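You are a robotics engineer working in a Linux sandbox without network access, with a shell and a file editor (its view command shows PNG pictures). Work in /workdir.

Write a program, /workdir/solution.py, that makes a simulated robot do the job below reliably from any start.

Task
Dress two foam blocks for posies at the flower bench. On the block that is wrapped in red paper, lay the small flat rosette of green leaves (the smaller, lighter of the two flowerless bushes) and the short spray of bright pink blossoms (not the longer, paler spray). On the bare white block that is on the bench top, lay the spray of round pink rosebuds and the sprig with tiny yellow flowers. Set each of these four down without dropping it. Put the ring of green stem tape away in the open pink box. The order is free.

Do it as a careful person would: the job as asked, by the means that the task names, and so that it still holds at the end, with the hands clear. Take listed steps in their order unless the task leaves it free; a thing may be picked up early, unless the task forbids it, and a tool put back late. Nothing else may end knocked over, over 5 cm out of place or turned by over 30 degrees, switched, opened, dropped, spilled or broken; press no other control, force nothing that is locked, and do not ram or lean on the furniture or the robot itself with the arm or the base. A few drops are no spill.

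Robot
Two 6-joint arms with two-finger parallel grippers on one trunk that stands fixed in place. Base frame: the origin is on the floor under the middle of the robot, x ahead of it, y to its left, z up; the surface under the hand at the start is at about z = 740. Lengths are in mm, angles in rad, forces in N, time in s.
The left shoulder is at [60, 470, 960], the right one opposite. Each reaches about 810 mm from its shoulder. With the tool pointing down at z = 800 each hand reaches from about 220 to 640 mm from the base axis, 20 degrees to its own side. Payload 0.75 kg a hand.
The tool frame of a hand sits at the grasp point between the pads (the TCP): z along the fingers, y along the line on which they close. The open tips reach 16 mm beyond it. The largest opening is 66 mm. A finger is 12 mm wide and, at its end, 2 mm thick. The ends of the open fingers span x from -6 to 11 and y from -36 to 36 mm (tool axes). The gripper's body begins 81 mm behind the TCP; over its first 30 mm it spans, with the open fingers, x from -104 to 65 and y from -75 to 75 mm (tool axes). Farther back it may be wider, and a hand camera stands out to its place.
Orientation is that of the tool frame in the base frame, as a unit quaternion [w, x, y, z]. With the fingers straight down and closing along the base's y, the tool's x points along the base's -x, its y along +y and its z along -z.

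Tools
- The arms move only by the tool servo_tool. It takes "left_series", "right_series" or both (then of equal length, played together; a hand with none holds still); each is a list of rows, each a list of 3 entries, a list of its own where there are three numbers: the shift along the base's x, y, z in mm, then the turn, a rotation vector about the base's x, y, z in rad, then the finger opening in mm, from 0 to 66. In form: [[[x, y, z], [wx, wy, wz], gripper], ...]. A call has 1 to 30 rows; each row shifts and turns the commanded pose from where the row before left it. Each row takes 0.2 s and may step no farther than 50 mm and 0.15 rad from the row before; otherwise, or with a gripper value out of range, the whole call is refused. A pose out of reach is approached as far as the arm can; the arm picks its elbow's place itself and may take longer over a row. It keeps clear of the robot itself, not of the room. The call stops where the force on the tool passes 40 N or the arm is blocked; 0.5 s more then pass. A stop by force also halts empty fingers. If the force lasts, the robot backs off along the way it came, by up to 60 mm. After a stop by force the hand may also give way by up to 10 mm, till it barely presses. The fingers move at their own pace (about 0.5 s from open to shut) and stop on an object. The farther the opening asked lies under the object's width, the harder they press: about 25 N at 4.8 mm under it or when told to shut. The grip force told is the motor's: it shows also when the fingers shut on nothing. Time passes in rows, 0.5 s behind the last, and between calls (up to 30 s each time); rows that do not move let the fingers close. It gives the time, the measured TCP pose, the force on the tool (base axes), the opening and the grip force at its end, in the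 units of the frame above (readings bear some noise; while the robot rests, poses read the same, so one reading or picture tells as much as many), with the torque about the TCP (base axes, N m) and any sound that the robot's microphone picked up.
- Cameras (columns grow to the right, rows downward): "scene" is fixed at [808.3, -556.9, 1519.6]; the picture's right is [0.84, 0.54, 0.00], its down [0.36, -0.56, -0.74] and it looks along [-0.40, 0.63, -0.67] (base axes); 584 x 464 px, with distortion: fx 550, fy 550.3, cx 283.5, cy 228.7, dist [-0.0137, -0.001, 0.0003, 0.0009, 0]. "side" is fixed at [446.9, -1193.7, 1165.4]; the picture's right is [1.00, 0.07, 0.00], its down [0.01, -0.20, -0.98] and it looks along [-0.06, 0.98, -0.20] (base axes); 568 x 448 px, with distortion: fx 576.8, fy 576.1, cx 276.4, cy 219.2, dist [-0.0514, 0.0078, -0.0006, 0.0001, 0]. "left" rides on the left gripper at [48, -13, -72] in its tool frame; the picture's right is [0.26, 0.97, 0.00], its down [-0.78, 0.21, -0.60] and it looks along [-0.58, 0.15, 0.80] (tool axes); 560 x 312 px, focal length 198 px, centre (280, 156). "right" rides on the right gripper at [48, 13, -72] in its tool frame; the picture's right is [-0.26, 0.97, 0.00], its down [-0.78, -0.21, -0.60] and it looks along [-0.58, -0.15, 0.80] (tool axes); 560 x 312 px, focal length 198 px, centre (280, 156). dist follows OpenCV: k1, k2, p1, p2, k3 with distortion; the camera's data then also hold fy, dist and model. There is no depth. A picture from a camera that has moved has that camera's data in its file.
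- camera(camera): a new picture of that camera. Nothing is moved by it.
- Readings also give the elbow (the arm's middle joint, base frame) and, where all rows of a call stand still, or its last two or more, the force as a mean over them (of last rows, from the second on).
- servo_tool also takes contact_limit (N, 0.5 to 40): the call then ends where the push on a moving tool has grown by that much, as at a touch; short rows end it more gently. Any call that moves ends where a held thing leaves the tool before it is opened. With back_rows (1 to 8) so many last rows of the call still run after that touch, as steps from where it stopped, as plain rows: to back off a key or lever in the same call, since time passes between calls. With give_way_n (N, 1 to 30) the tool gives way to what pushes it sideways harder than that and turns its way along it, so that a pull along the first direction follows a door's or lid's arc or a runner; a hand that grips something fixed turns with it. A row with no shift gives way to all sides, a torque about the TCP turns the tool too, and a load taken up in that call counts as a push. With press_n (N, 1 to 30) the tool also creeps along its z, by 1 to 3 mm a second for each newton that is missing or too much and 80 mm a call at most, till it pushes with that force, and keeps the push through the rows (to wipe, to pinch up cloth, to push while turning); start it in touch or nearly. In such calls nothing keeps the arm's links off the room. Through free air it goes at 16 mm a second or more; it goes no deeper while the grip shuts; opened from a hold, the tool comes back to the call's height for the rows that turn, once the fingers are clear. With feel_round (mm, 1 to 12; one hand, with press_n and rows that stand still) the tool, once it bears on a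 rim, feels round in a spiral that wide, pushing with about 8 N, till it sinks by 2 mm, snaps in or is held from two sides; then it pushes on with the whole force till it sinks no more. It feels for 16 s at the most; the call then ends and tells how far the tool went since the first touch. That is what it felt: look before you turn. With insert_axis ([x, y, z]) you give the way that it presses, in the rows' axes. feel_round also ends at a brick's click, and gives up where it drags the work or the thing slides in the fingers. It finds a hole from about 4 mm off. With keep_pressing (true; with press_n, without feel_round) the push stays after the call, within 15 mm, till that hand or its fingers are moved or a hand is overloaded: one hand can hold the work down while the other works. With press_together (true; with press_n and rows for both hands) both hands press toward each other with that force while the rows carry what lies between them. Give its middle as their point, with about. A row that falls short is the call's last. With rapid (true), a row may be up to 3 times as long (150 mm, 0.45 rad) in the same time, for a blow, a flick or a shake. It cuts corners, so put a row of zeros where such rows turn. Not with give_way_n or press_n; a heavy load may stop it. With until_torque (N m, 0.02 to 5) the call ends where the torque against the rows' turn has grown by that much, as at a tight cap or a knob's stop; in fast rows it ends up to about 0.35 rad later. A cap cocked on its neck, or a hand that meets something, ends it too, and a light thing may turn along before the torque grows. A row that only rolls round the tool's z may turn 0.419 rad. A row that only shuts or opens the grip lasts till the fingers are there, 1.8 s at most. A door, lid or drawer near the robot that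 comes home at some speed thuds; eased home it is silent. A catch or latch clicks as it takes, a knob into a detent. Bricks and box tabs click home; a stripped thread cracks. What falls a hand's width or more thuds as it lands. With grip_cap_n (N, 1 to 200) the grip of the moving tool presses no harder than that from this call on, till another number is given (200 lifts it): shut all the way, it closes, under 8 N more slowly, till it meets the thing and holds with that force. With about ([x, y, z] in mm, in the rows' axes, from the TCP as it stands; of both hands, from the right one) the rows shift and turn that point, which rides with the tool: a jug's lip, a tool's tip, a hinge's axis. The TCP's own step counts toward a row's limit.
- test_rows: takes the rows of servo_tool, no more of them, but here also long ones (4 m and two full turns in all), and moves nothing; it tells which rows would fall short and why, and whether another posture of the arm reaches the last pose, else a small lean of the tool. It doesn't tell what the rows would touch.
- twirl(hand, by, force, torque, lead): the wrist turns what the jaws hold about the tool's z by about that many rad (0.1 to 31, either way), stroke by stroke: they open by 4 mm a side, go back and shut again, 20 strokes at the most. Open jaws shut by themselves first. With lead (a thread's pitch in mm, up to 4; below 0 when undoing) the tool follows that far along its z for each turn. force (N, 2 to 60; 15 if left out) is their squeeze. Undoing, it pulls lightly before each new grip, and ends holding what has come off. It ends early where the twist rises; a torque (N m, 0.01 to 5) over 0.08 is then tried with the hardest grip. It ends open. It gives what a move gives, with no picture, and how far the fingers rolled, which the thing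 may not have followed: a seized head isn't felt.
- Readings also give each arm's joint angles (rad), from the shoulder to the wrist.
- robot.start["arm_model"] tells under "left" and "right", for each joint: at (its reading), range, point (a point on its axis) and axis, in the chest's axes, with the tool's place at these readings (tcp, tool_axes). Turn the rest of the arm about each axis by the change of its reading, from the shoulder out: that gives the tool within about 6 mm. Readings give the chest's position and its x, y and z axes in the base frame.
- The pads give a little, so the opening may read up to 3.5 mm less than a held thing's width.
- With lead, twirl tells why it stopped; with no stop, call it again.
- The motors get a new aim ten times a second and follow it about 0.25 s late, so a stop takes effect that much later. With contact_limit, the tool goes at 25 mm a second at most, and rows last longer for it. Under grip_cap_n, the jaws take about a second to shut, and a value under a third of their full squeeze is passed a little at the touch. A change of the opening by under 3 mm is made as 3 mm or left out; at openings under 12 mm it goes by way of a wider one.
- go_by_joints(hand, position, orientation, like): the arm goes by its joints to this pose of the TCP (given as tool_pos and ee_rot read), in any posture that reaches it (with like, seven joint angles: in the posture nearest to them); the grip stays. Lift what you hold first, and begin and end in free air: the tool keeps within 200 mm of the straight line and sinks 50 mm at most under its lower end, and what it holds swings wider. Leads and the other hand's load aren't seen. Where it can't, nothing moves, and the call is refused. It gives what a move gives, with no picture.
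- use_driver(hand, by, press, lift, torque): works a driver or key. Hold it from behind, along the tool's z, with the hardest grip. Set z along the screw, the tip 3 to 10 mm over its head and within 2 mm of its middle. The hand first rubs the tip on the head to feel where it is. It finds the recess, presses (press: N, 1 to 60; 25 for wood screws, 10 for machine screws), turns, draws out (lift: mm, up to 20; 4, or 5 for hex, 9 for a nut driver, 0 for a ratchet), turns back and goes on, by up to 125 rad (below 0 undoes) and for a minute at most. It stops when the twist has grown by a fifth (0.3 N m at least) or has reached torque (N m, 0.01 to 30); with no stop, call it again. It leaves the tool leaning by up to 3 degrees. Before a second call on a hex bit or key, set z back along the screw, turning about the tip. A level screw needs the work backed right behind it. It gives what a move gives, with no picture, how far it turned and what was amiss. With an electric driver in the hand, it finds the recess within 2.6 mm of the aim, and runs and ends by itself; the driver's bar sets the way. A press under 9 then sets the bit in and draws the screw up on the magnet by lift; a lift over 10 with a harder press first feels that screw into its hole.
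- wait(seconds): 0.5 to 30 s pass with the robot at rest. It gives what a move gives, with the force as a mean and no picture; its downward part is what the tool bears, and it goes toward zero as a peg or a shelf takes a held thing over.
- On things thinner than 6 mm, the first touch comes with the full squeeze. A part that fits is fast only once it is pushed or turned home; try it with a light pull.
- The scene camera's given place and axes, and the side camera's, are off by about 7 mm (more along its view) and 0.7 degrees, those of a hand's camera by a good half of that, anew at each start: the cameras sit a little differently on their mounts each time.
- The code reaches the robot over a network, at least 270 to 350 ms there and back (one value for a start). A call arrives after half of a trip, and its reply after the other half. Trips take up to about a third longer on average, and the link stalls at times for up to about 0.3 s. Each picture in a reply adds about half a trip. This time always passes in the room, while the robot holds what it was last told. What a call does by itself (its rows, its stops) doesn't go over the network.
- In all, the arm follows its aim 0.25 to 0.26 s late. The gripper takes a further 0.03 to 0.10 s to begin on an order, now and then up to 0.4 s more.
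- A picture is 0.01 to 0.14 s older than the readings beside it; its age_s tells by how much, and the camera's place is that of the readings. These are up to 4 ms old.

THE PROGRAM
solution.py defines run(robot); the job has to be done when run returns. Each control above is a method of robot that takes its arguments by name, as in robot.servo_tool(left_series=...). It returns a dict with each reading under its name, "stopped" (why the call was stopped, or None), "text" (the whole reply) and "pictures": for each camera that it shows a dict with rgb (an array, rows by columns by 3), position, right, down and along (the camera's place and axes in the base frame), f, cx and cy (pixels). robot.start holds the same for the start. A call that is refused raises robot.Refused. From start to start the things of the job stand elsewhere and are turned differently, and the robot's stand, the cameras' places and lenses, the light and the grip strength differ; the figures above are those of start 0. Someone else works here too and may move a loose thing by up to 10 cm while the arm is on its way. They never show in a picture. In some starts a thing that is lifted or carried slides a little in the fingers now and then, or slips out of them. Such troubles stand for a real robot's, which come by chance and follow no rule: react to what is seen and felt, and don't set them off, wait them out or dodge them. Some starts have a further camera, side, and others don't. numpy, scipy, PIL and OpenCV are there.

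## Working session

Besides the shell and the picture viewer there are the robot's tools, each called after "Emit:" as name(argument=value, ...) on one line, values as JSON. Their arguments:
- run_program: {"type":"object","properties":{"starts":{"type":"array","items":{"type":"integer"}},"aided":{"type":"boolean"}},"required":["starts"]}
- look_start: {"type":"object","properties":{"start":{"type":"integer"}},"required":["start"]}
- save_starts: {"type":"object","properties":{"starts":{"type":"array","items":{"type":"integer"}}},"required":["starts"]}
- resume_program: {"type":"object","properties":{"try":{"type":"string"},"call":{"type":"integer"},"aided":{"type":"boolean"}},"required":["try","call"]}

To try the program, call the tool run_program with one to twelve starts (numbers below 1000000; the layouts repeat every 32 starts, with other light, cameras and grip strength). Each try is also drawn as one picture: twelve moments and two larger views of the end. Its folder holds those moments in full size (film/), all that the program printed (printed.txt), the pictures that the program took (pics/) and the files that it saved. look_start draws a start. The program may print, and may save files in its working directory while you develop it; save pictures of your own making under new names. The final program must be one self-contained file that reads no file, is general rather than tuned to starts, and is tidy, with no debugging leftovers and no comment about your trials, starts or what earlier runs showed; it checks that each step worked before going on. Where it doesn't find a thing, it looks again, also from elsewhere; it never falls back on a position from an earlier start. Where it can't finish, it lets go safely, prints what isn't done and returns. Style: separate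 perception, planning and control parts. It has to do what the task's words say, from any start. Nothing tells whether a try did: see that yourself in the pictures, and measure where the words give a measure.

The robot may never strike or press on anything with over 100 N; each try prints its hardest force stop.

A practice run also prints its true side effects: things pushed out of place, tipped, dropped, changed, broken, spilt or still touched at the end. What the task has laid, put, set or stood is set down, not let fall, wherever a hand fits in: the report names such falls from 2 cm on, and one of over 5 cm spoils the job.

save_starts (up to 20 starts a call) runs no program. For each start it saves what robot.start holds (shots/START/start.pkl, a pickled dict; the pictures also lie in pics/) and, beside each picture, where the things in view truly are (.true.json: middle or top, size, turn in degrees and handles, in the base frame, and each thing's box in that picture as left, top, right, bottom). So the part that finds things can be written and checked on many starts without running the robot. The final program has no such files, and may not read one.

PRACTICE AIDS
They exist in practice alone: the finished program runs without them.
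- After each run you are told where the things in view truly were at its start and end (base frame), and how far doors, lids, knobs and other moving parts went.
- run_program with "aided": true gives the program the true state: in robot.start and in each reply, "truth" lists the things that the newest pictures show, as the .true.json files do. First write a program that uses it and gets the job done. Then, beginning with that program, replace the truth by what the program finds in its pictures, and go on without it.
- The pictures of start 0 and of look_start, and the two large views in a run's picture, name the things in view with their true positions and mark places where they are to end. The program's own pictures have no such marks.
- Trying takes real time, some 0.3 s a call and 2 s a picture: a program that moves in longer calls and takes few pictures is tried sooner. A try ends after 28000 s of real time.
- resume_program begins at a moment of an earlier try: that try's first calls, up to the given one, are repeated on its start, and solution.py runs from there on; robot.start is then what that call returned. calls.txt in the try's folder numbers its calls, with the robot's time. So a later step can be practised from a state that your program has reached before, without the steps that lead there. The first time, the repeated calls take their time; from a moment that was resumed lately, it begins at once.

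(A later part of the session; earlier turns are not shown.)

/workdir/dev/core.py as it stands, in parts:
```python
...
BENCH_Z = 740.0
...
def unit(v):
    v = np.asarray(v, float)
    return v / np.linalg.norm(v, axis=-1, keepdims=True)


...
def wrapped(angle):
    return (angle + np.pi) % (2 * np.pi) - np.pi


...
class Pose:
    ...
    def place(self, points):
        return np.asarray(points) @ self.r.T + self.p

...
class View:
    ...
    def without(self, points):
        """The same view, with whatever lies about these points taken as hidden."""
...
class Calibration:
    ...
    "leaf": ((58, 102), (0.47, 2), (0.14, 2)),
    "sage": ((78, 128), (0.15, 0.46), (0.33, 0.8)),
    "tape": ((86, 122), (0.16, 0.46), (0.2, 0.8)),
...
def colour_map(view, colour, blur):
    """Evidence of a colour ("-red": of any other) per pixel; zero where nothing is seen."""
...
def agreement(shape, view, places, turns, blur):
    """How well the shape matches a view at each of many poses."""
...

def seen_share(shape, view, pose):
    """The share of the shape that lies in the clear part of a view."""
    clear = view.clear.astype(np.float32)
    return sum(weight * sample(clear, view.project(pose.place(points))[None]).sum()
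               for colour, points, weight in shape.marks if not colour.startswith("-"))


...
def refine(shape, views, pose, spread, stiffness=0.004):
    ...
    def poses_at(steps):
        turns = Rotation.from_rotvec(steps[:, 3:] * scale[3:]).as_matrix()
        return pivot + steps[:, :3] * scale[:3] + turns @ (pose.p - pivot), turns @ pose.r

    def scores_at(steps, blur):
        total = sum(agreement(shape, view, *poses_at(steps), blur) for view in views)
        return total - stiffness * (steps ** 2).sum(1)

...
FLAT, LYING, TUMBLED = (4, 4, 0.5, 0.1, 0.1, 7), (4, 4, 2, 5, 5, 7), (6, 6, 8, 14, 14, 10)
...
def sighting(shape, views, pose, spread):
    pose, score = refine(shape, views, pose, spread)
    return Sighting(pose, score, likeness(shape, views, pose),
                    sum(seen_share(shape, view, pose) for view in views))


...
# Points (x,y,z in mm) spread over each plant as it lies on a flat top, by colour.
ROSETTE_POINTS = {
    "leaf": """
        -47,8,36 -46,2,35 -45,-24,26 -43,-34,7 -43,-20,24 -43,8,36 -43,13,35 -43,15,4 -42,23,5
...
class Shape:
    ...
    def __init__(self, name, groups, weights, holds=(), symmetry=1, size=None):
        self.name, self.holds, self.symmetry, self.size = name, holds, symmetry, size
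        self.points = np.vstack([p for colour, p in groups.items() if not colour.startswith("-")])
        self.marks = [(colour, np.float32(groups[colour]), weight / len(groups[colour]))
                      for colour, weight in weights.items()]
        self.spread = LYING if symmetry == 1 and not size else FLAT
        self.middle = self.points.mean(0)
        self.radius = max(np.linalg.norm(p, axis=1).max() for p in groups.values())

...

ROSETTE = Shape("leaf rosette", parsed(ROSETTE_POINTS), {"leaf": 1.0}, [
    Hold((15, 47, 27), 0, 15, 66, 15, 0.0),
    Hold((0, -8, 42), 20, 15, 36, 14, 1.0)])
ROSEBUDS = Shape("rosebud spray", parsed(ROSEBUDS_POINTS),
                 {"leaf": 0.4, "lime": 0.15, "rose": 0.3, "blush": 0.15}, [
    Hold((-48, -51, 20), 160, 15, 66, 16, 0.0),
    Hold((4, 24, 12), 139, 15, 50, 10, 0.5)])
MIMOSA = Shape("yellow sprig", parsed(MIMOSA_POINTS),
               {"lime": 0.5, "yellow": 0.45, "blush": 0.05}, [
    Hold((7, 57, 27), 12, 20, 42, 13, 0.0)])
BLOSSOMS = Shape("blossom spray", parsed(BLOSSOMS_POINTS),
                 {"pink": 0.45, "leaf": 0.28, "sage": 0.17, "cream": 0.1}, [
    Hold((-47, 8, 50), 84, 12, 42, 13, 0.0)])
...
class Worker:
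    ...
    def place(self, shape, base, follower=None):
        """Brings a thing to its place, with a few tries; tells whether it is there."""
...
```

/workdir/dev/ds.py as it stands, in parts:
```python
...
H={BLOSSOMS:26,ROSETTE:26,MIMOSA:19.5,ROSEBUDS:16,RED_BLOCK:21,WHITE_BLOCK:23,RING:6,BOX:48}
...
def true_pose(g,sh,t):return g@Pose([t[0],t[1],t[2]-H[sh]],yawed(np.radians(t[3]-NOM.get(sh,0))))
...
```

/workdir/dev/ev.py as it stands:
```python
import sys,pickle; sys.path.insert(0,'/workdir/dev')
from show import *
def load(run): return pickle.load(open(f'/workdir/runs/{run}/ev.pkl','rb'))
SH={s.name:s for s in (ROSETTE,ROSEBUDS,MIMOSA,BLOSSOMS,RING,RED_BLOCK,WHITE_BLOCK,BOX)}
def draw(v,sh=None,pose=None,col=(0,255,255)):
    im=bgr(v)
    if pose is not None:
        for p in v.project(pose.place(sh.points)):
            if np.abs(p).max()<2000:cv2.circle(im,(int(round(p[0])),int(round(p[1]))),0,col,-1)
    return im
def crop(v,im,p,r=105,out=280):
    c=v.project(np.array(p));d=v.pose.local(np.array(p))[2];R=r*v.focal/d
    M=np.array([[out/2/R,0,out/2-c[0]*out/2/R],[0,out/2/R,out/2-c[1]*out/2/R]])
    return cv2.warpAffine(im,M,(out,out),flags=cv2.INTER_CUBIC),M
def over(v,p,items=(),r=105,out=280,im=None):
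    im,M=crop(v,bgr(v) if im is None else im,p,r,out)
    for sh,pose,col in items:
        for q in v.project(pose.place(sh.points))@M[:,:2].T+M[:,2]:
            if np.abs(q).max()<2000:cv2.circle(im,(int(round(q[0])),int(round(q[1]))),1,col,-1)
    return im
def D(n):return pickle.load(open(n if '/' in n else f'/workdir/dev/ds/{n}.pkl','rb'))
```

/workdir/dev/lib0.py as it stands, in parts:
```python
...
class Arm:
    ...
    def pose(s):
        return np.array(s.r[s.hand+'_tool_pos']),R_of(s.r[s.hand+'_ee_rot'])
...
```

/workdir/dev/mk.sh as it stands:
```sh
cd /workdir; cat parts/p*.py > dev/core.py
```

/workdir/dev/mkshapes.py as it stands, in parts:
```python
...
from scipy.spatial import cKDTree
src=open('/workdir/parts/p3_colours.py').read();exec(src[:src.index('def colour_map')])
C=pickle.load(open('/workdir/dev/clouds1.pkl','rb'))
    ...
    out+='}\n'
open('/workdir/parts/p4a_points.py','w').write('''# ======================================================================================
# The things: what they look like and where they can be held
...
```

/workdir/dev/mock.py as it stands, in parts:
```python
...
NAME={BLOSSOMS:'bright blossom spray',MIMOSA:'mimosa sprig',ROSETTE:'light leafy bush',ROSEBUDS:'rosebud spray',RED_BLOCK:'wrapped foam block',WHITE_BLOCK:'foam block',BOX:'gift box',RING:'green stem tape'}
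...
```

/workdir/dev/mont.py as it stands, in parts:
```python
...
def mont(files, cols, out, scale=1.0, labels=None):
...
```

View /workdir/view/m0.png

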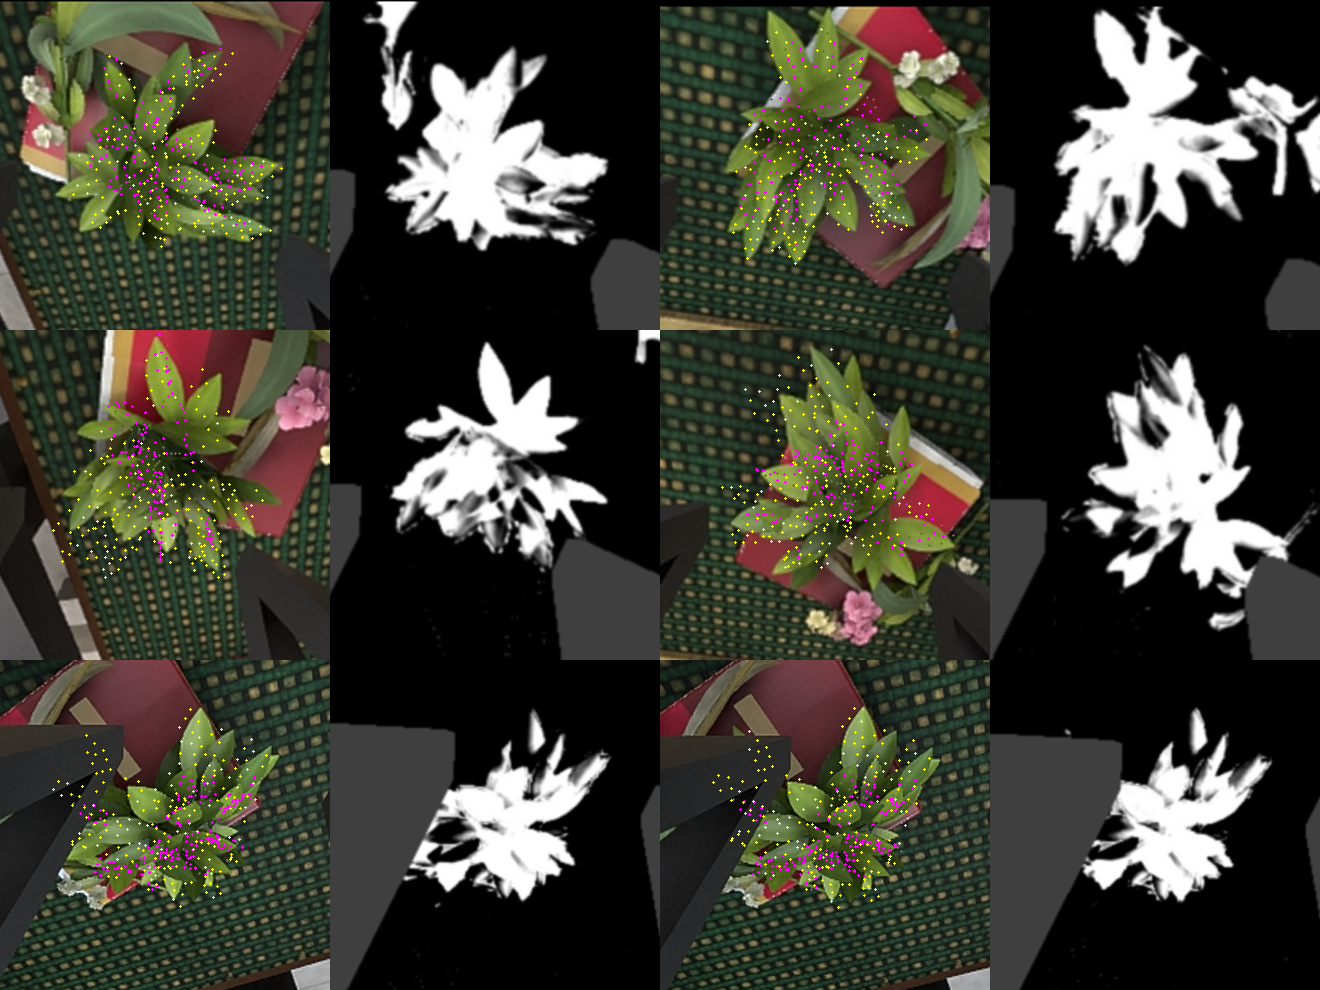

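```bash
cd /workdir && python3 - <<'E'
p='parts/p3_colours.py';s=open(p).read()
s=s.replace('''    "sage": (''','''    "foliage": ((60, 108), (0.36, 2), (0.14, 2)),
    "sage": (''')
s=s.replace('''def seen_share(''','''GAMMA = [0.5, 0.5]


def apparent_size(shape, view, places, turns):
    """How large a plant looks at each of many poses; without it, fits shrink into dense foliage."""
    middles = places + turns @ shape.middle
    sights = np.einsum("ki,kij->kj", unit(middles - view.pose.p), turns)
    breadth = np.linalg.norm(sights @ shape.faces, axis=1)
    heights = np.maximum(view.pose.p[2] - np.r_[BENCH_Z + 45, middles[:, 2]], 40)
    return breadth ** GAMMA[0] * (heights[0] / heights[1:]) ** (2 * GAMMA[1])


def seen_share(''')
s=s.replace('''        total = sum(agreement(shape, view, *poses_at(steps), blur) for view in views)
''','''        poses = poses_at(steps)
        total = sum(agreement(shape, view, *poses, blur)
                    * (1 if shape.spread is FLAT else apparent_size(shape, view, *poses))
                    for view in views)
''')
open(p,'w').write(s)
p='parts/p4b_shapes.py';s=open(p).read()
s=s.replace('''        self.radius =''','''        extents, axes = np.linalg.eigh(np.cov(self.points.T))
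        self.faces = axes * np.sqrt(extents[0] / extents)
        self.radius =''')
s=s.replace('{"leaf": 1.0}','{"foliage": 1.0}')
open(p,'w').write(s)
p='parts/p4a_points.py';s=open(p).read()
s=s.replace('''ROSETTE_POINTS = {
    "leaf"''','''ROSETTE_POINTS = {
    "foliage"''')
open(p,'w').write(s)
E
sh dev/mk.sh; cat > dev/e1.py <<'E'
import sys,glob; sys.path.insert(0,'/workdir/dev')
from ds import *
import core
TILT={ROSETTE:2,BLOSSOMS:9,MIMOSA:23,ROSEBUDS:26}
OTHER={ROSETTE:BLOSSOMS,ROSEBUDS:MIMOSA}
name=sys.argv[1]
DS=[D(f) for f in sorted(glob.glob(f'/workdir/dev/ds/*_i_{name}.pkl'))]
for gam in eval(sys.argv[2]):
    core.GAMMA[:]=gam;R=[]
    for d in DS:
        sh=SH[d['name']];t=d['truth'][NAME[sh]]
        if abs(t[4]-TILT[sh])>(11 if sh is MIMOSA else 4):continue
        tp=true_pose(d['gauge'],sh,t);V=d['views']
        if t[2]>790 and sh in OTHER:
            o=OTHER[sh];V=[v.without(true_pose(d['gauge'],o,d['truth'][NAME[o]]).place(o.points)) for v in V]
        f=sighting(sh,V,sighting(sh,V,tp,TUMBLED).pose,TUMBLED)
        e=f.pose.place([0,0,H[sh]])-tp.place([0,0,H[sh]])
        R.append([t[2]>790,np.hypot(*e[:2]),e[2],np.degrees(np.arccos(f.pose.r[2,2])),abs(np.degrees(wrapped(f.pose.yaw-tp.yaw))),f.likeness])
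        for v in d['views']:v.maps={}
    R=np.array(R)
    for b in(0,1):
        r=R[R[:,0]==b]
        print(name,gam,'block' if b else 'bench',len(r),'xy %.1f/%.0f z %.1f±%.1f tilt %.0f/%.0f yaw %.0f/%.0f L %.2f/%.2f'%(np.median(r[:,1]),r[:,1].max(),r[:,2].mean(),r[:,2].std(),np.median(r[:,3]),r[:,3].max(),np.median(r[:,4]),r[:,4].max(),np.median(r[:,5]),r[:,5].min()))
E
export OMP_NUM_THREADS=1 OPENBLAS_NUM_THREADS=1; G="[(0,0),(.5,.5),(.5,1),(1,1),(.25,.5)]"; (for n in blossom yellow; do python3 dev/e1.py $n "$G"; done > /tmp/a &); for n in leaf rosebud; do python3 dev/e1.py $n "$G"; done; sleep 8; cat /tmp/a
```

```text
leaf (0, 0) bench 17 xy 1.6/5 z -3.8±2.5 tilt 6/21 yaw 1/5 L 0.99/0.98
leaf (0, 0) block 12 xy 3.9/6 z -6.8±5.0 tilt 3/24 yaw 0/4 L 0.98/0.96
leaf (0.5, 0.5) bench 17 xy 2.2/6 z 5.4±3.1 tilt 2/4 yaw 0/2 L 0.98/0.96
leaf (0.5, 0.5) block 12 xy 2.9/5 z -0.1±3.1 tilt 2/4 yaw 0/2 L 0.98/0.95
leaf (0.5, 1) bench 17 xy 3.3/17 z 9.4±6.0 tilt 2/5 yaw 0/1 L 0.96/0.94
leaf (0.5, 1) block 12 xy 2.5/6 z 3.8±4.0 tilt 2/5 yaw 0/1 L 0.95/0.94
leaf (1, 1) bench 17 xy 3.2/12 z 8.6±4.8 tilt 1/4 yaw 0/2 L 0.96/0.94
leaf (1, 1) block 12 xy 2.4/6 z 3.3±3.4 tilt 3/5 yaw 0/2 L 0.96/0.93
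leaf (0.25, 0.5) bench 17 xy 2.7/9 z 5.8±3.7 tilt 2/5 yaw 0/2 L 0.98/0.97
leaf (0.25, 0.5) block 12 xy 2.9/6 z -0.0±3.1 tilt 2/5 yaw 0/2 L 0.98/0.95
rosebud (0, 0) bench 12 xy 6.3/10 z -2.6±2.6 tilt 1/14 yaw 0/2 L 0.88/0.25
rosebud (0, 0) block 10 xy 3.9/5 z -3.9±2.1 tilt 4/7 yaw 1/2 L 0.82/0.75
rosebud (0.5, 0.5) bench 12 xy 6.2/10 z -0.7±2.0 tilt 2/14 yaw 0/3 L 0.88/0.25
rosebud (0.5, 0.5) block 10 xy 3.5/6 z -2.3±1.7 tilt 3/4 yaw 1/2 L 0.82/0.75
rosebud (0.5, 1) bench 12 xy 6.1/10 z 1.0±1.6 tilt 3/14 yaw 0/2 L 0.88/0.25
rosebud (0.5, 1) block 10 xy 3.4/6 z -0.6±1.6 tilt 2/4 yaw 1/2 L 0.82/0.74
rosebud (1, 1) bench 12 xy 6.2/10 z 0.8±1.6 tilt 2/14 yaw 1/2 L 0.88/0.25
rosebud (1, 1) block 10 xy 3.4/6 z -0.3±1.6 tilt 3/3 yaw 1/2 L 0.82/0.74
rosebud (0.25, 0.5) bench 12 xy 6.2/10 z -0.4±1.9 tilt 2/14 yaw 0/2 L 0.88/0.25
rosebud (0.25, 0.5) block 10 xy 3.5/6 z -2.3±1.5 tilt 3/4 yaw 1/2 L 0.82/0.75
blossom (0, 0) bench 18 xy 1.1/7 z -3.3±3.6 tilt 1/6 yaw 0/1 L 0.83/0.75
blossom (0, 0) block 15 xy 5.4/10 z -3.5±2.2 tilt 3/9 yaw 1/1 L 0.82/0.73
blossom (0.5, 0.5) bench 18 xy 0.9/4 z -1.1±2.8 tilt 1/8 yaw 0/1 L 0.83/0.75
blossom (0.5, 0.5) block 15 xy 5.3/9 z -2.0±2.3 tilt 3/9 yaw 0/1 L 0.82/0.73
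blossom (0.5, 1) bench 18 xy 1.0/6 z 0.7±4.5 tilt 1/11 yaw 1/2 L 0.83/0.72
blossom (0.5, 1) block 15 xy 5.1/9 z 1.2±9.3 tilt 4/33 yaw 0/11 L 0.81/0.63
blossom (1, 1) bench 18 xy 1.0/6 z 0.9±4.3 tilt 2/11 yaw 0/2 L 0.83/0.72
blossom (1, 1) block 15 xy 5.5/9 z 1.6±10.6 tilt 3/35 yaw 0/12 L 0.81/0.62
blossom (0.25, 0.5) bench 18 xy 1.0/4 z -1.3±2.9 tilt 1/9 yaw 0/1 L 0.83/0.75
blossom (0.25, 0.5) block 15 xy 5.3/9 z -2.0±2.3 tilt 3/9 yaw 0/1 L 0.82/0.73
yellow (0, 0) bench 15 xy 1.4/14 z -1.8±2.9 tilt 3/3 yaw 0/1 L 0.92/0.46
yellow (0, 0) block 14 xy 4.7/11 z -2.4±1.4 tilt 9/11 yaw 1/2 L 0.88/0.73
yellow (0.5, 0.5) bench 15 xy 1.1/8 z 0.3±2.7 tilt 4/7 yaw 0/1 L 0.91/0.46
yellow (0.5, 0.5) block 14 xy 4.9/11 z -0.7±1.1 tilt 7/9 yaw 1/2 L 0.88/0.73
yellow (0.5, 1) bench 15 xy 1.0/7 z 1.8±2.6 tilt 5/7 yaw 0/1 L 0.90/0.45
yellow (0.5, 1) block 14 xy 4.9/10 z 0.4±1.4 tilt 7/9 yaw 1/3 L 0.87/0.72
yellow (1, 1) bench 15 xy 1.0/7 z 1.9±2.5 tilt 7/9 yaw 0/2 L 0.90/0.45
yellow (1, 1) block 14 xy 5.0/11 z 1.9±4.3 tilt 6/31 yaw 1/3 L 0.86/0.72
yellow (0.25, 0.5) bench 15 xy 1.0/9 z 0.3±2.7 tilt 3/5 yaw 0/1 L 0.91/0.46
yellow (0.25, 0.5) block 14 xy 4.8/10 z -1.0±1.1 tilt 8/9 yaw 1/2 L 0.88/0.73/workdir/dev/core.py:678: RuntimeWarning: invalid value encountered in divide
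  self.faces = axes * np.sqrt(extents[0] / extents)
/workdir/dev/core.py:678: RuntimeWarning: invalid value encountered in divide
  self.faces = axes * np.sqrt(extents[0] / extents)
/workdir/dev/core.py:678: RuntimeWarning: invalid value encountered in divide
  self.faces = axes * np.sqrt(extents[0] / extents)
/workdir/dev/core.py:678: RuntimeWarning: invalid value encountered in divide
  self.faces = axes * np.sqrt(extents[0] / extents)
```

```bash
cd /workdir && grep -h -e 'identify .* block' runs/015_start{8,15}/log.txt | cut -c1-100; ls dev/ds | grep -e i_white -e '015.*i_red'; python3 - <<'E' 2>/dev/null
import sys,glob; sys.path.insert(0,'/workdir/dev')
from ds import *
ims=[]
for n in ['015_start13_114_i_red']+sorted(glob.glob('/workdir/dev/ds/015_start8_*_i_red.pkl'))[:1]+sorted(glob.glob('/workdir/dev/ds/015_start15_*_i_white.pkl'))[:1]:
    d=D(n);sh=SH[d['name']];tp=true_pose(d['gauge'],sh,d['truth'][NAME[sh]])
    for v in d['views']:
        ims.append(over(v,tp.p+UP*40,[(sh,tp,(0,255,255))],115,330))
        m=np.clip(colour_map(v,sh.marks[0][0],0.7)+.25,0,1)
        ims.append(over(v,tp.p+UP*40,[],115,330,cv2.cvtColor((m*255).astype(np.uint8),cv2.COLOR_GRAY2BGR)))
mont(ims,4,'view/m0.png')
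E
```

```text
 74 t178 identify red block 2 L0.70 seen0.8 at 327,71,740 y172 t0 true 328,79,761,173,0
 80 t200 identify red block 2 L0.73 seen0.8 at 326,72,740 y173 t0 true 328,79,761,173,0
 86 t220 identify red block 2 L0.69 seen0.8 at 325,73,740 y172 t0 true 328,79,761,173,0
 92 t240 identify red block 2 L0.70 seen0.8 at 325,73,740 y173 t0 true 328,79,761,173,0
 98 t260 identify red block 2 L0.71 seen0.8 at 326,73,740 y174 t0 true 328,79,761,173,0
139 t353 identify red block 2 L0.82 seen1.4 at 326,72,740 y173 t0 true 328,79,761,173,0
173 t429 identify red block 2 L0.60 seen0.6 at 326,73,740 y174 t0 true 328,79,761,173,0
115 t266 identify red block 2 L0.55 seen0.6 at 370,69,739 y-143 t0 true 368,71,761,-143,0
176 t397 identify white block 2 None true 430,344,763,99,0
188 t425 identify white block 6 None true 430,344,763,99,0
202 t463 identify white block 6 None true 430,344,763,99,0
214 t491 identify white block 6 None true 430,344,763,99,0
228 t527 identify white block 6 None true 430,344,763,99,0
013_start2_311_i_white.pkl
013_start3_175_i_white.pkl
013_start3_205_i_white.pkl
015_start12_087_i_red.pkl
015_start13_114_i_red.pkl
015_start13_137_i_red.pkl
015_start13_228_i_white.pkl
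015_start14_115_i_red.pkl
015_start15_115_i_red.pkl
015_start15_176_i_white.pkl
015_start4_116_i_red.pkl
015_start8_074_i_red.pkl
015_start8_139_i_red.pkl
015_start8_173_i_red.pkl
015_start9_104_i_red.pkl
```

View /workdir/view/m0.png

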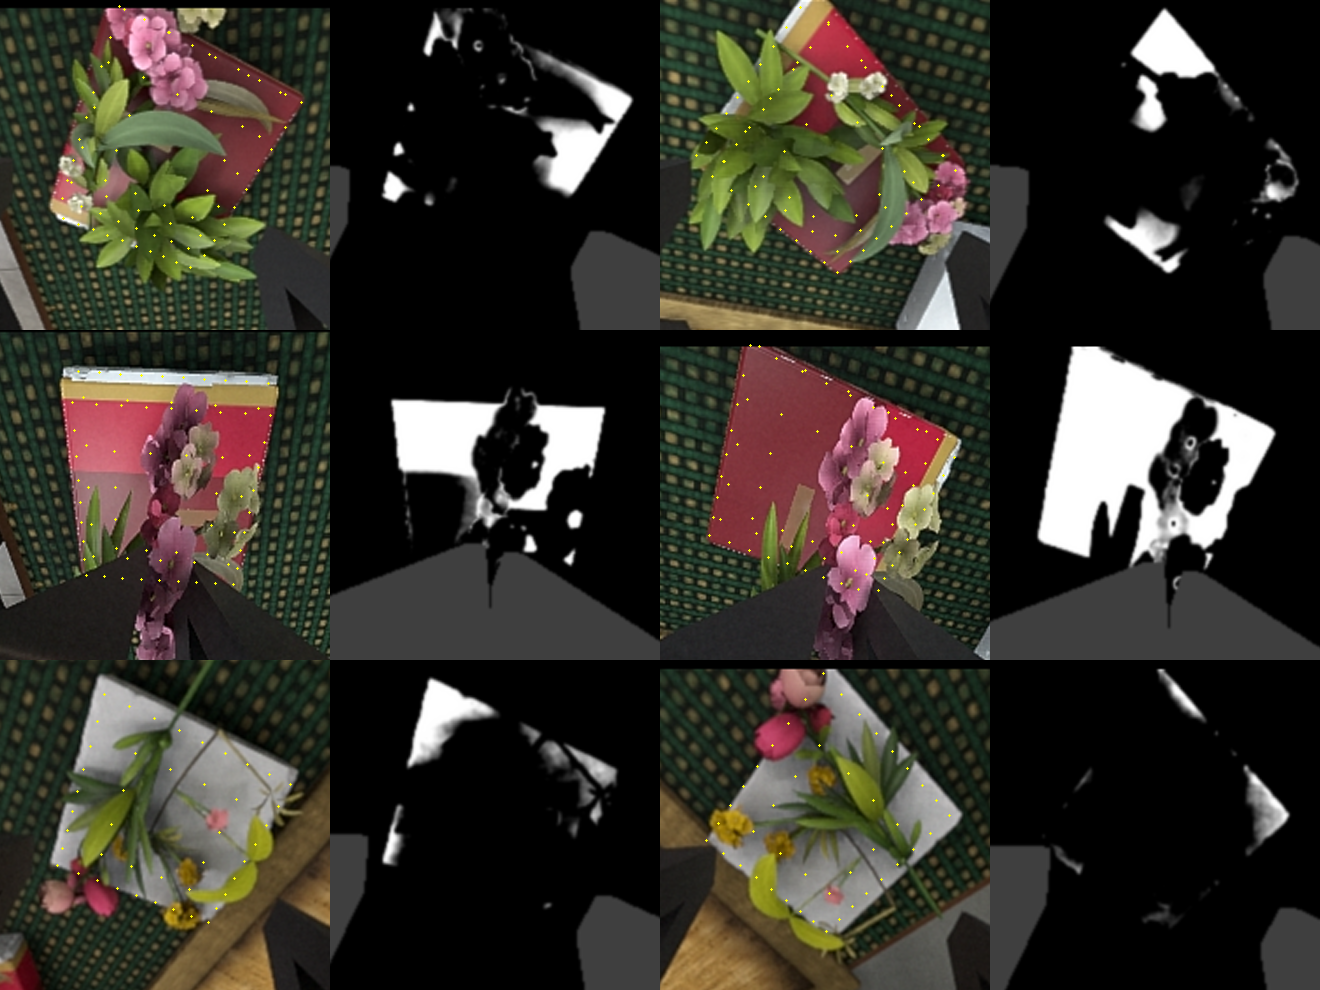

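```bash
cd /workdir; ls; wc -l parts/*.py dev/*.py; cat dev/mk.sh; cat solution.py
```

```text
dev
parts
pics
runs
shots
solution.py
start0
view
    33 parts/p0_head.py
   144 parts/p1_geometry.py
   174 parts/p2_camera.py
   202 parts/p3_colours.py
   108 parts/p4a_points.py
    78 parts/p4b_shapes.py
   282 parts/p5_plan.py
   139 parts/p6_arm.py
   258 parts/p7_job.py
    38 dev/clean.py
    36 dev/collect.py
    33 dev/colstat.py
  1418 dev/core.py
    32 dev/ds.py
    23 dev/e1.py
    21 dev/ev.py
     8 dev/extra.py
    37 dev/fitm.py
    56 dev/h2.py
     9 dev/jumps.py
    75 dev/lib0.py
    45 dev/lib1.py
    48 dev/mkshapes.py
    49 dev/mock.py
    16 dev/mont.py
    62 dev/mvs.py
    20 dev/prep.py
    86 dev/sfm.py
     6 dev/show.py
    81 dev/spy.py
    14 dev/t1.py
    19 dev/t10.py
    15 dev/t2.py
    16 dev/t3.py
    16 dev/t4.py
    19 dev/t5.py
    30 dev/t6.py
    14 dev/t7.py
     9 dev/t8.py
    37 dev/t9.py
    18 dev/tab.py
    15 dev/top.py
    40 dev/trial.py
    30 dev/x1.py
  3909 total
cd /workdir; cat parts/p*.py > dev/core.py
import sys; sys.path.insert(0,'/workdir/dev')
from spy import run
```

```bash
cd /workdir; cat parts/p0_head.py parts/p1_geometry.py parts/p2_camera.py
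```

```text
from collections import namedtuple
from copy import copy

import cv2
import numpy as np
from scipy.ndimage import maximum_filter1d, uniform_filter1d
from scipy.optimize import least_squares
from scipy.spatial.distance import cdist
from scipy.spatial.transform import Rotation

BENCH_Z = 740.0
BOX_FLOOR = BENCH_Z + 4
UP = np.array([0.0, 0.0, 1.0])
TIP = 16.0          # the fingertips reach this far beyond the tool's origin
WIDE_OPEN = 66.0
STAND_FRONT, STAND_TOP = 190.0, 825.0       # the slab on which the arms are mounted
LOOK_HEIGHT = 885.0                         # the tool clears all things on the bench from here up
HEADROOM = 50.0                             # kept under a travelling hand, which sags a little
HOVER = 85.0                                # the last stretch to a grasp runs along the fingers

# The underside of the gripper's body and of its cameras, in the tool's frame.
BODY_POINTS = np.array([[x, y, z] for x, half, z in [(65, 35, -62), (30, 75, -80), (-30, 75, -80),
                                                     (-65, 25, -81), (-104, 25, -85)]
                        for y in np.linspace(-half, half, 5)])


def finger_outline(gap, side):
    """Corners of one finger, in the tool's frame."""
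    rows = [(TIP, -6, 6, 0, 2.5), (-40, -24, 22, 3, 24), (-62, -30, 30, 4, 26)]
    return np.array([[x, side * (gap / 2 + y), z] for z, x0, x1, y0, y1 in rows
                     for x in (x0, x1) for y in (y0, y1)], float)


# ======================================================================================
# Geometry and kinematics
# ======================================================================================

def unit(v):
    v = np.asarray(v, float)
    return v / np.linalg.norm(v, axis=-1, keepdims=True)


def rotation(vector):
    return cv2.Rodrigues(np.asarray(vector, float))[0]


def turn_between(r_from, r_to):
    return Rotation.from_matrix(r_to @ r_from.T).as_rotvec()


def yawed(angle):
    return rotation([0.0, 0.0, angle])


def heading(angle):
    return np.array([np.cos(angle), np.sin(angle), 0.0])


def wrapped(angle):
    return (angle + np.pi) % (2 * np.pi) - np.pi


def signed_angle(u, v, axis):
    return np.arctan2(axis @ np.cross(u, v), u @ v - (u @ axis) * (v @ axis))


def nearest_rotation(matrix):
    u, _, vt = np.linalg.svd(matrix)
    return u @ vt


class Pose:
    """A frame: the columns of `r` are its axes, `p` is its origin."""

    def __init__(self, p, r=None):
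        self.p = np.array(p, float)
        self.r = np.eye(3) if r is None else np.array(r, float)

    def __matmul__(self, other):
        return Pose(self.place(other.p), self.r @ other.r)

    def inverse(self):
        return Pose(-self.r.T @ self.p, self.r.T)

    def place(self, points):
        return np.asarray(points) @ self.r.T + self.p

    def local(self, points):
        return (np.asarray(points) - self.p) @ self.r

    def shifted(self, shift):
        return Pose(self.p + shift, self.r)

    def is_near(self, other, distance, angle):
        return (np.linalg.norm(self.p - other.p) < distance
                and np.trace(self.r.T @ other.r) > 1 + 2 * np.cos(angle))

    @property
    def yaw(self):
        return np.arctan2(self.r[1, 0] - self.r[0, 1], self.r[0, 0] + self.r[1, 1])


def tool_axes(yaw, lean=0.0, lean_toward=0.0):
    """Fingers down with the camera facing `yaw`, then leant so that they point outward."""
    down = np.diag([-1.0, 1.0, -1.0])
    return rotation(heading(lean_toward - np.pi / 2) * lean) @ yawed(yaw) @ down


class Kinematics:
    """One arm (base, shoulder, elbow and a spherical wrist), from the robot's own model."""

    JOINTS = [0, 1, 3, 4, 5, 6]

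    def __init__(self, start, hand):
        model = start["arm_model"][hand]
        chest = np.array(start["chest position"])
        self.at = np.array(model["at"])[self.JOINTS]
        self.limits = np.array(model["range"])[self.JOINTS]
        self.points = np.array(model["point"])[self.JOINTS] + chest
        self.axes = unit(np.array(model["axis"])[self.JOINTS])
        self.home = Pose(model["tcp"] + chest, nearest_rotation(np.array(model["tool_axes"]).T))
        self.shoulder, elbow, wrist = self.points[[1, 2, 4]]
        self.upper_arm = np.linalg.norm(elbow - self.shoulder)
        self.forearm = np.linalg.norm(wrist - elbow)
        self.wrist_in_tool = self.home.local(wrist)
        self.home_angles = self._arm_angles(wrist)

    def _arm_angles(self, wrist):
        d = wrist - self.shoulder
        a, b, c = self.upper_arm, self.forearm, np.linalg.norm(d)
        if not abs(a - b) < c < a + b:
            return None
        rise = np.arcsin(d[2] / c) + np.arccos((a * a + c * c - b * b) / (2 * a * c))
        bend = np.arccos((a * a + b * b - c * c) / (2 * a * b))
        return np.array([np.sign(self.axes[0, 2]) * np.arctan2(d[1], d[0]), -rise, -bend])

    def _turn(self, joint, angle):
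        return rotation(self.axes[joint] * (angle - self.at[joint]))

    def forward(self, q):
        r, p = np.eye(3), np.zeros(3)
        for joint, point in enumerate(self.points):
            turn = self._turn(joint, q[joint])
            r, p = r @ turn, r @ (point - turn @ point) + p
        return Pose(p, r) @ self.home

    def inverse(self, pose):
        """Joint angles with the elbow up and the wrist bent down; None if too far away."""
        angles = self._arm_angles(pose.place(self.wrist_in_tool))
        if angles is None:
            return None
        q = np.r_[self.at[:3] + angles - self.home_angles, 0.0, 0.0, 0.0]
        arm = self._turn(0, q[0]) @ self._turn(1, q[1]) @ self._turn(2, q[2])
        wrist = arm.T @ pose.r @ self.home.r.T
        roll, pitch, spin = self.axes[3:]
        q[4] = np.arccos(np.clip(roll @ wrist @ spin, -1, 1))
        q[3] = self.at[3] + signed_angle(self._turn(4, q[4]) @ spin, wrist @ spin, roll)
        rest = (self._turn(3, q[3]) @ self._turn(4, q[4])).T @ wrist
        q[5] = self.at[5] + signed_angle(pitch, rest @ pitch, spin)
        return wrapped(q)

    def slack(self, q):
        """How far (rad) a posture is from the limits, a straight elbow and a straight wrist."""
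        if q is None:
            return -1.0
        to_limits = min((q - self.limits[:, 0]).min(), (self.limits[:, 1] - q).min())
        return min(to_limits, (q[2] - 0.3) / 2, q[4] - 0.15, 1.7 - abs(q[3]))

    def raised(self, q, lift):
        """The tool's pose when the shoulder alone lifts it, which is always within reach."""
        reach = np.linalg.norm((self.forward(q).p - self.shoulder)[:2])
        return self.forward(q - np.eye(6)[1] * lift / reach)

    def bearing(self, point):
        return np.arctan2(point[1] - self.shoulder[1], point[0] - self.shoulder[0])


# ======================================================================================
# Perception: hand-camera views and their calibration against the bench top
# ======================================================================================

class View:
    """A hand-camera picture; `pose` is the camera's frame (right, down, along)."""

    def __init__(self, picture, joints, gap):
        self.rgb = np.ascontiguousarray(picture["rgb"])
        self.focal = picture["f"]
        self.centre = np.array([picture["cx"], picture["cy"]]) - 0.5
        self.joints, self.gap = joints, gap
        self.pose = self.tool = self.clear = None
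        self.maps = {}

    def project(self, points, pose=None):
        local = (pose or self.pose).local(points)
        return self.centre + self.focal * local[..., :2] / np.maximum(local[..., 2:], 1e-3)

    def rays(self, pixels, pose=None):
        flat = (pixels - self.centre) / self.focal
        return np.concatenate([flat, np.ones_like(flat[..., :1])], -1) @ (pose or self.pose).r.T

    def on_level(self, pixels, z, pose=None):
        eye, rays = (pose or self.pose).p, self.rays(pixels, pose)
        return eye + rays * (z - eye[2]) / np.minimum(rays[..., 2:], -1e-3)

    def mask_fingers(self):
        """Marks the pixels that the hand's own fingers leave clear."""
        hidden = np.zeros(self.rgb.shape[:2], np.uint8)
        for side in (-1, 1):
            corners = self.project(self.tool.place(finger_outline(self.gap, side)))
            hull = cv2.convexHull(np.clip(corners, -3000, 3000).astype(np.int32))
            cv2.fillConvexPoly(hidden, hull, 1)
        self.clear = cv2.dilate(hidden, np.ones((7, 7), np.uint8)) == 0
        self.maps = {}

    def without(self, points):
        """The same view, with whatever lies about these points taken as hidden."""
        view, hidden = copy(self), np.zeros(self.clear.shape, np.uint8)
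        for pixel, depth in zip(self.project(points), self.pose.local(points)[:, 2]):
            if depth > 15:
                cv2.circle(hidden, np.int32(pixel).tolist(), int(7 * self.focal / depth), 1, -1)
        view.clear, view.maps = self.clear & (hidden == 0), {}
        return view


class Calibration:
    """The joints' zero errors and the camera's mounting error of one arm.

    They are found from marks on the bench top, which must fall on the same spot in all views.
    """

    SPREAD = np.r_[1e-4, 0.015, 0.015, [0.05] * 3, [2.5] * 3, [0.006] * 3, 1.0]
    PATCH, GRAIN = 280.0, 1.0

    def __init__(self, kinematics, start, hand):
        self.kinematics = kinematics
        picture = start["pictures"][hand]
        axes = np.array([picture["right"], picture["down"], picture["along"]]).T
        self.mount = kinematics.home.inverse() @ Pose(picture["position"], nearest_rotation(axes))
        self.errors = np.zeros(len(self.SPREAD))
        self.views, self.marks, self.pairs = [], [], []
        self.doubt = np.inf

    @property
    def joint_errors(self):
        return self.errors[:6]

    def tool(self, joints, errors=None):
        """The true tool frame, in a frame in which the bench top lies at BENCH_Z."""
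        errors = self.errors if errors is None else errors
        return self.kinematics.forward(joints + errors[:6]).shifted(UP * errors[12])

    def joints_for(self, tool):
        q = self.kinematics.inverse(tool.shifted(-UP * self.errors[12]))
        return None if q is None else q - self.joint_errors

    def camera_in_tool(self, errors=None):
        errors = self.errors if errors is None else errors
        return Pose(self.mount.p + errors[6:9], rotation(errors[9:12]) @ self.mount.r)

    def locate(self, view):
        view.tool = self.tool(view.joints)
        view.pose = view.tool @ self.camera_in_tool()
        view.mask_fingers()

    def _find_marks(self, view):
        """Features of the picture as seen from straight above: (pixels, descriptors)."""
        ticks = np.arange(-self.PATCH, self.PATCH, self.GRAIN)
        corner = view.pose.p[:2] + 80 * view.pose.r[:2, 2] - self.PATCH
        x, y = np.meshgrid(ticks + self.PATCH + corner[0], ticks + self.PATCH + corner[1])
        ground = np.stack([x, y, np.full_like(x, BENCH_Z)], -1)
        pixels = view.project(ground).astype(np.float32)
        grey = cv2.cvtColor(view.rgb, cv2.COLOR_RGB2GRAY)
        grey = (255 * (grey / 255.0) ** 0.7).astype(np.uint8)
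        flat = cv2.remap(grey, pixels, None, cv2.INTER_CUBIC)
        usable = cv2.remap(view.clear.astype(np.uint8), pixels, None, cv2.INTER_NEAREST)
        usable[np.linalg.norm(ground - view.pose.p, axis=-1) > 420] = 0
        sift = cv2.SIFT_create(2500, contrastThreshold=0.012)
        found = sift.detect(flat, cv2.erode(usable, np.ones((11, 11), np.uint8)))
        found = list({mark.pt: mark for mark in found}.values())
        if len(found) < 20:
            return np.zeros((0, 2)), np.zeros((0, 128), np.float32)
        for mark in found:
            mark.angle = 0
        found, descriptors = sift.compute(flat, found)
        spots = np.array([mark.pt for mark in found]) * self.GRAIN + corner
        return view.project(np.c_[spots, np.full(len(spots), BENCH_Z)]), descriptors

    def _match(self, i, j, reach):
        """Marks common to two views that lie within `reach` mm and agree with a plane."""
        (pixels_i, looks_i), (pixels_j, looks_j) = self.marks[i], self.marks[j]
        if min(len(pixels_i), len(pixels_j)) < 20:
            return None
        spots_i = self.views[i].on_level(pixels_i, BENCH_Z)[:, :2]
        spots_j = self.views[j].on_level(pixels_j, BENCH_Z)[:, :2]
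        unlike = (looks_i ** 2).sum(1)[:, None] + (looks_j ** 2).sum(1) - 2 * looks_i @ looks_j.T
        unlike[cdist(spots_i, spots_j) > reach] = 600.0 ** 2
        best = unlike.argmin(1)
        first, second = np.partition(unlike, 1, axis=1)[:, :2].T
        mutual = unlike.argmin(0)[best] == np.arange(len(best))
        good = np.flatnonzero((first < 0.6 * second) & (first < 260.0 ** 2) & mutual)
        if len(good) < 12:
            return None
        _, planar = cv2.findHomography(spots_i[good], spots_j[best[good]], cv2.RANSAC, 1.5)
        if planar is None or planar.sum() < 12:
            return None
        good = good[planar[:, 0] > 0]
        good = good[np.linspace(0, len(good) - 1, min(len(good), 40)).astype(int)]
        return i, j, pixels_i[good], pixels_j[best[good]]

    def _misfit(self, errors):
        mount = self.camera_in_tool(errors)
        poses = [self.tool(view.joints, errors) @ mount for view in self.views]
        parts = [errors / self.SPREAD * 0.7]
        for i, j, pixels_i, pixels_j in self.pairs:
            spots = self.views[i].on_level(pixels_i, BENCH_Z, poses[i])
            parts.append((self.views[j].project(spots, poses[j]) - pixels_j).ravel())
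        return np.concatenate(parts)

    def _solve(self):
        count = len(self.SPREAD)

        def loss_of(scale):
            def misfit(errors):
                values = self._misfit(errors)
                pixels = values[count:]
                values[count:] = np.sign(pixels) * scale * np.sqrt(np.log1p((pixels / scale) ** 2))
                return values
            return misfit

        for scale in (8.0, 0.8) if self.doubt > 1 else (0.8,):
            self.errors = least_squares(loss_of(scale), self.errors, x_scale=self.SPREAD,
                                        max_nfev=30).x
        self.doubt = np.median(np.abs(self._misfit(self.errors)[count:]))

    def start_from(self, views):
        """Calibrates anew from a set of overlapping views; tells whether they agree."""
        self.views, self.doubt = list(views), np.inf
        for reach in (90.0, 8.0):
            for view in self.views:
                self.locate(view)
            self.marks = [self._find_marks(view) for view in self.views]
            pairs = [self._match(i, j, reach) for i in range(len(views)) for j in range(i)]
            self.pairs = [pair for pair in pairs if pair]
            if len(self.pairs) < 4:
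                return False
            self._solve()
        for view in self.views:
            self.locate(view)
        return self.doubt < 0.6
```

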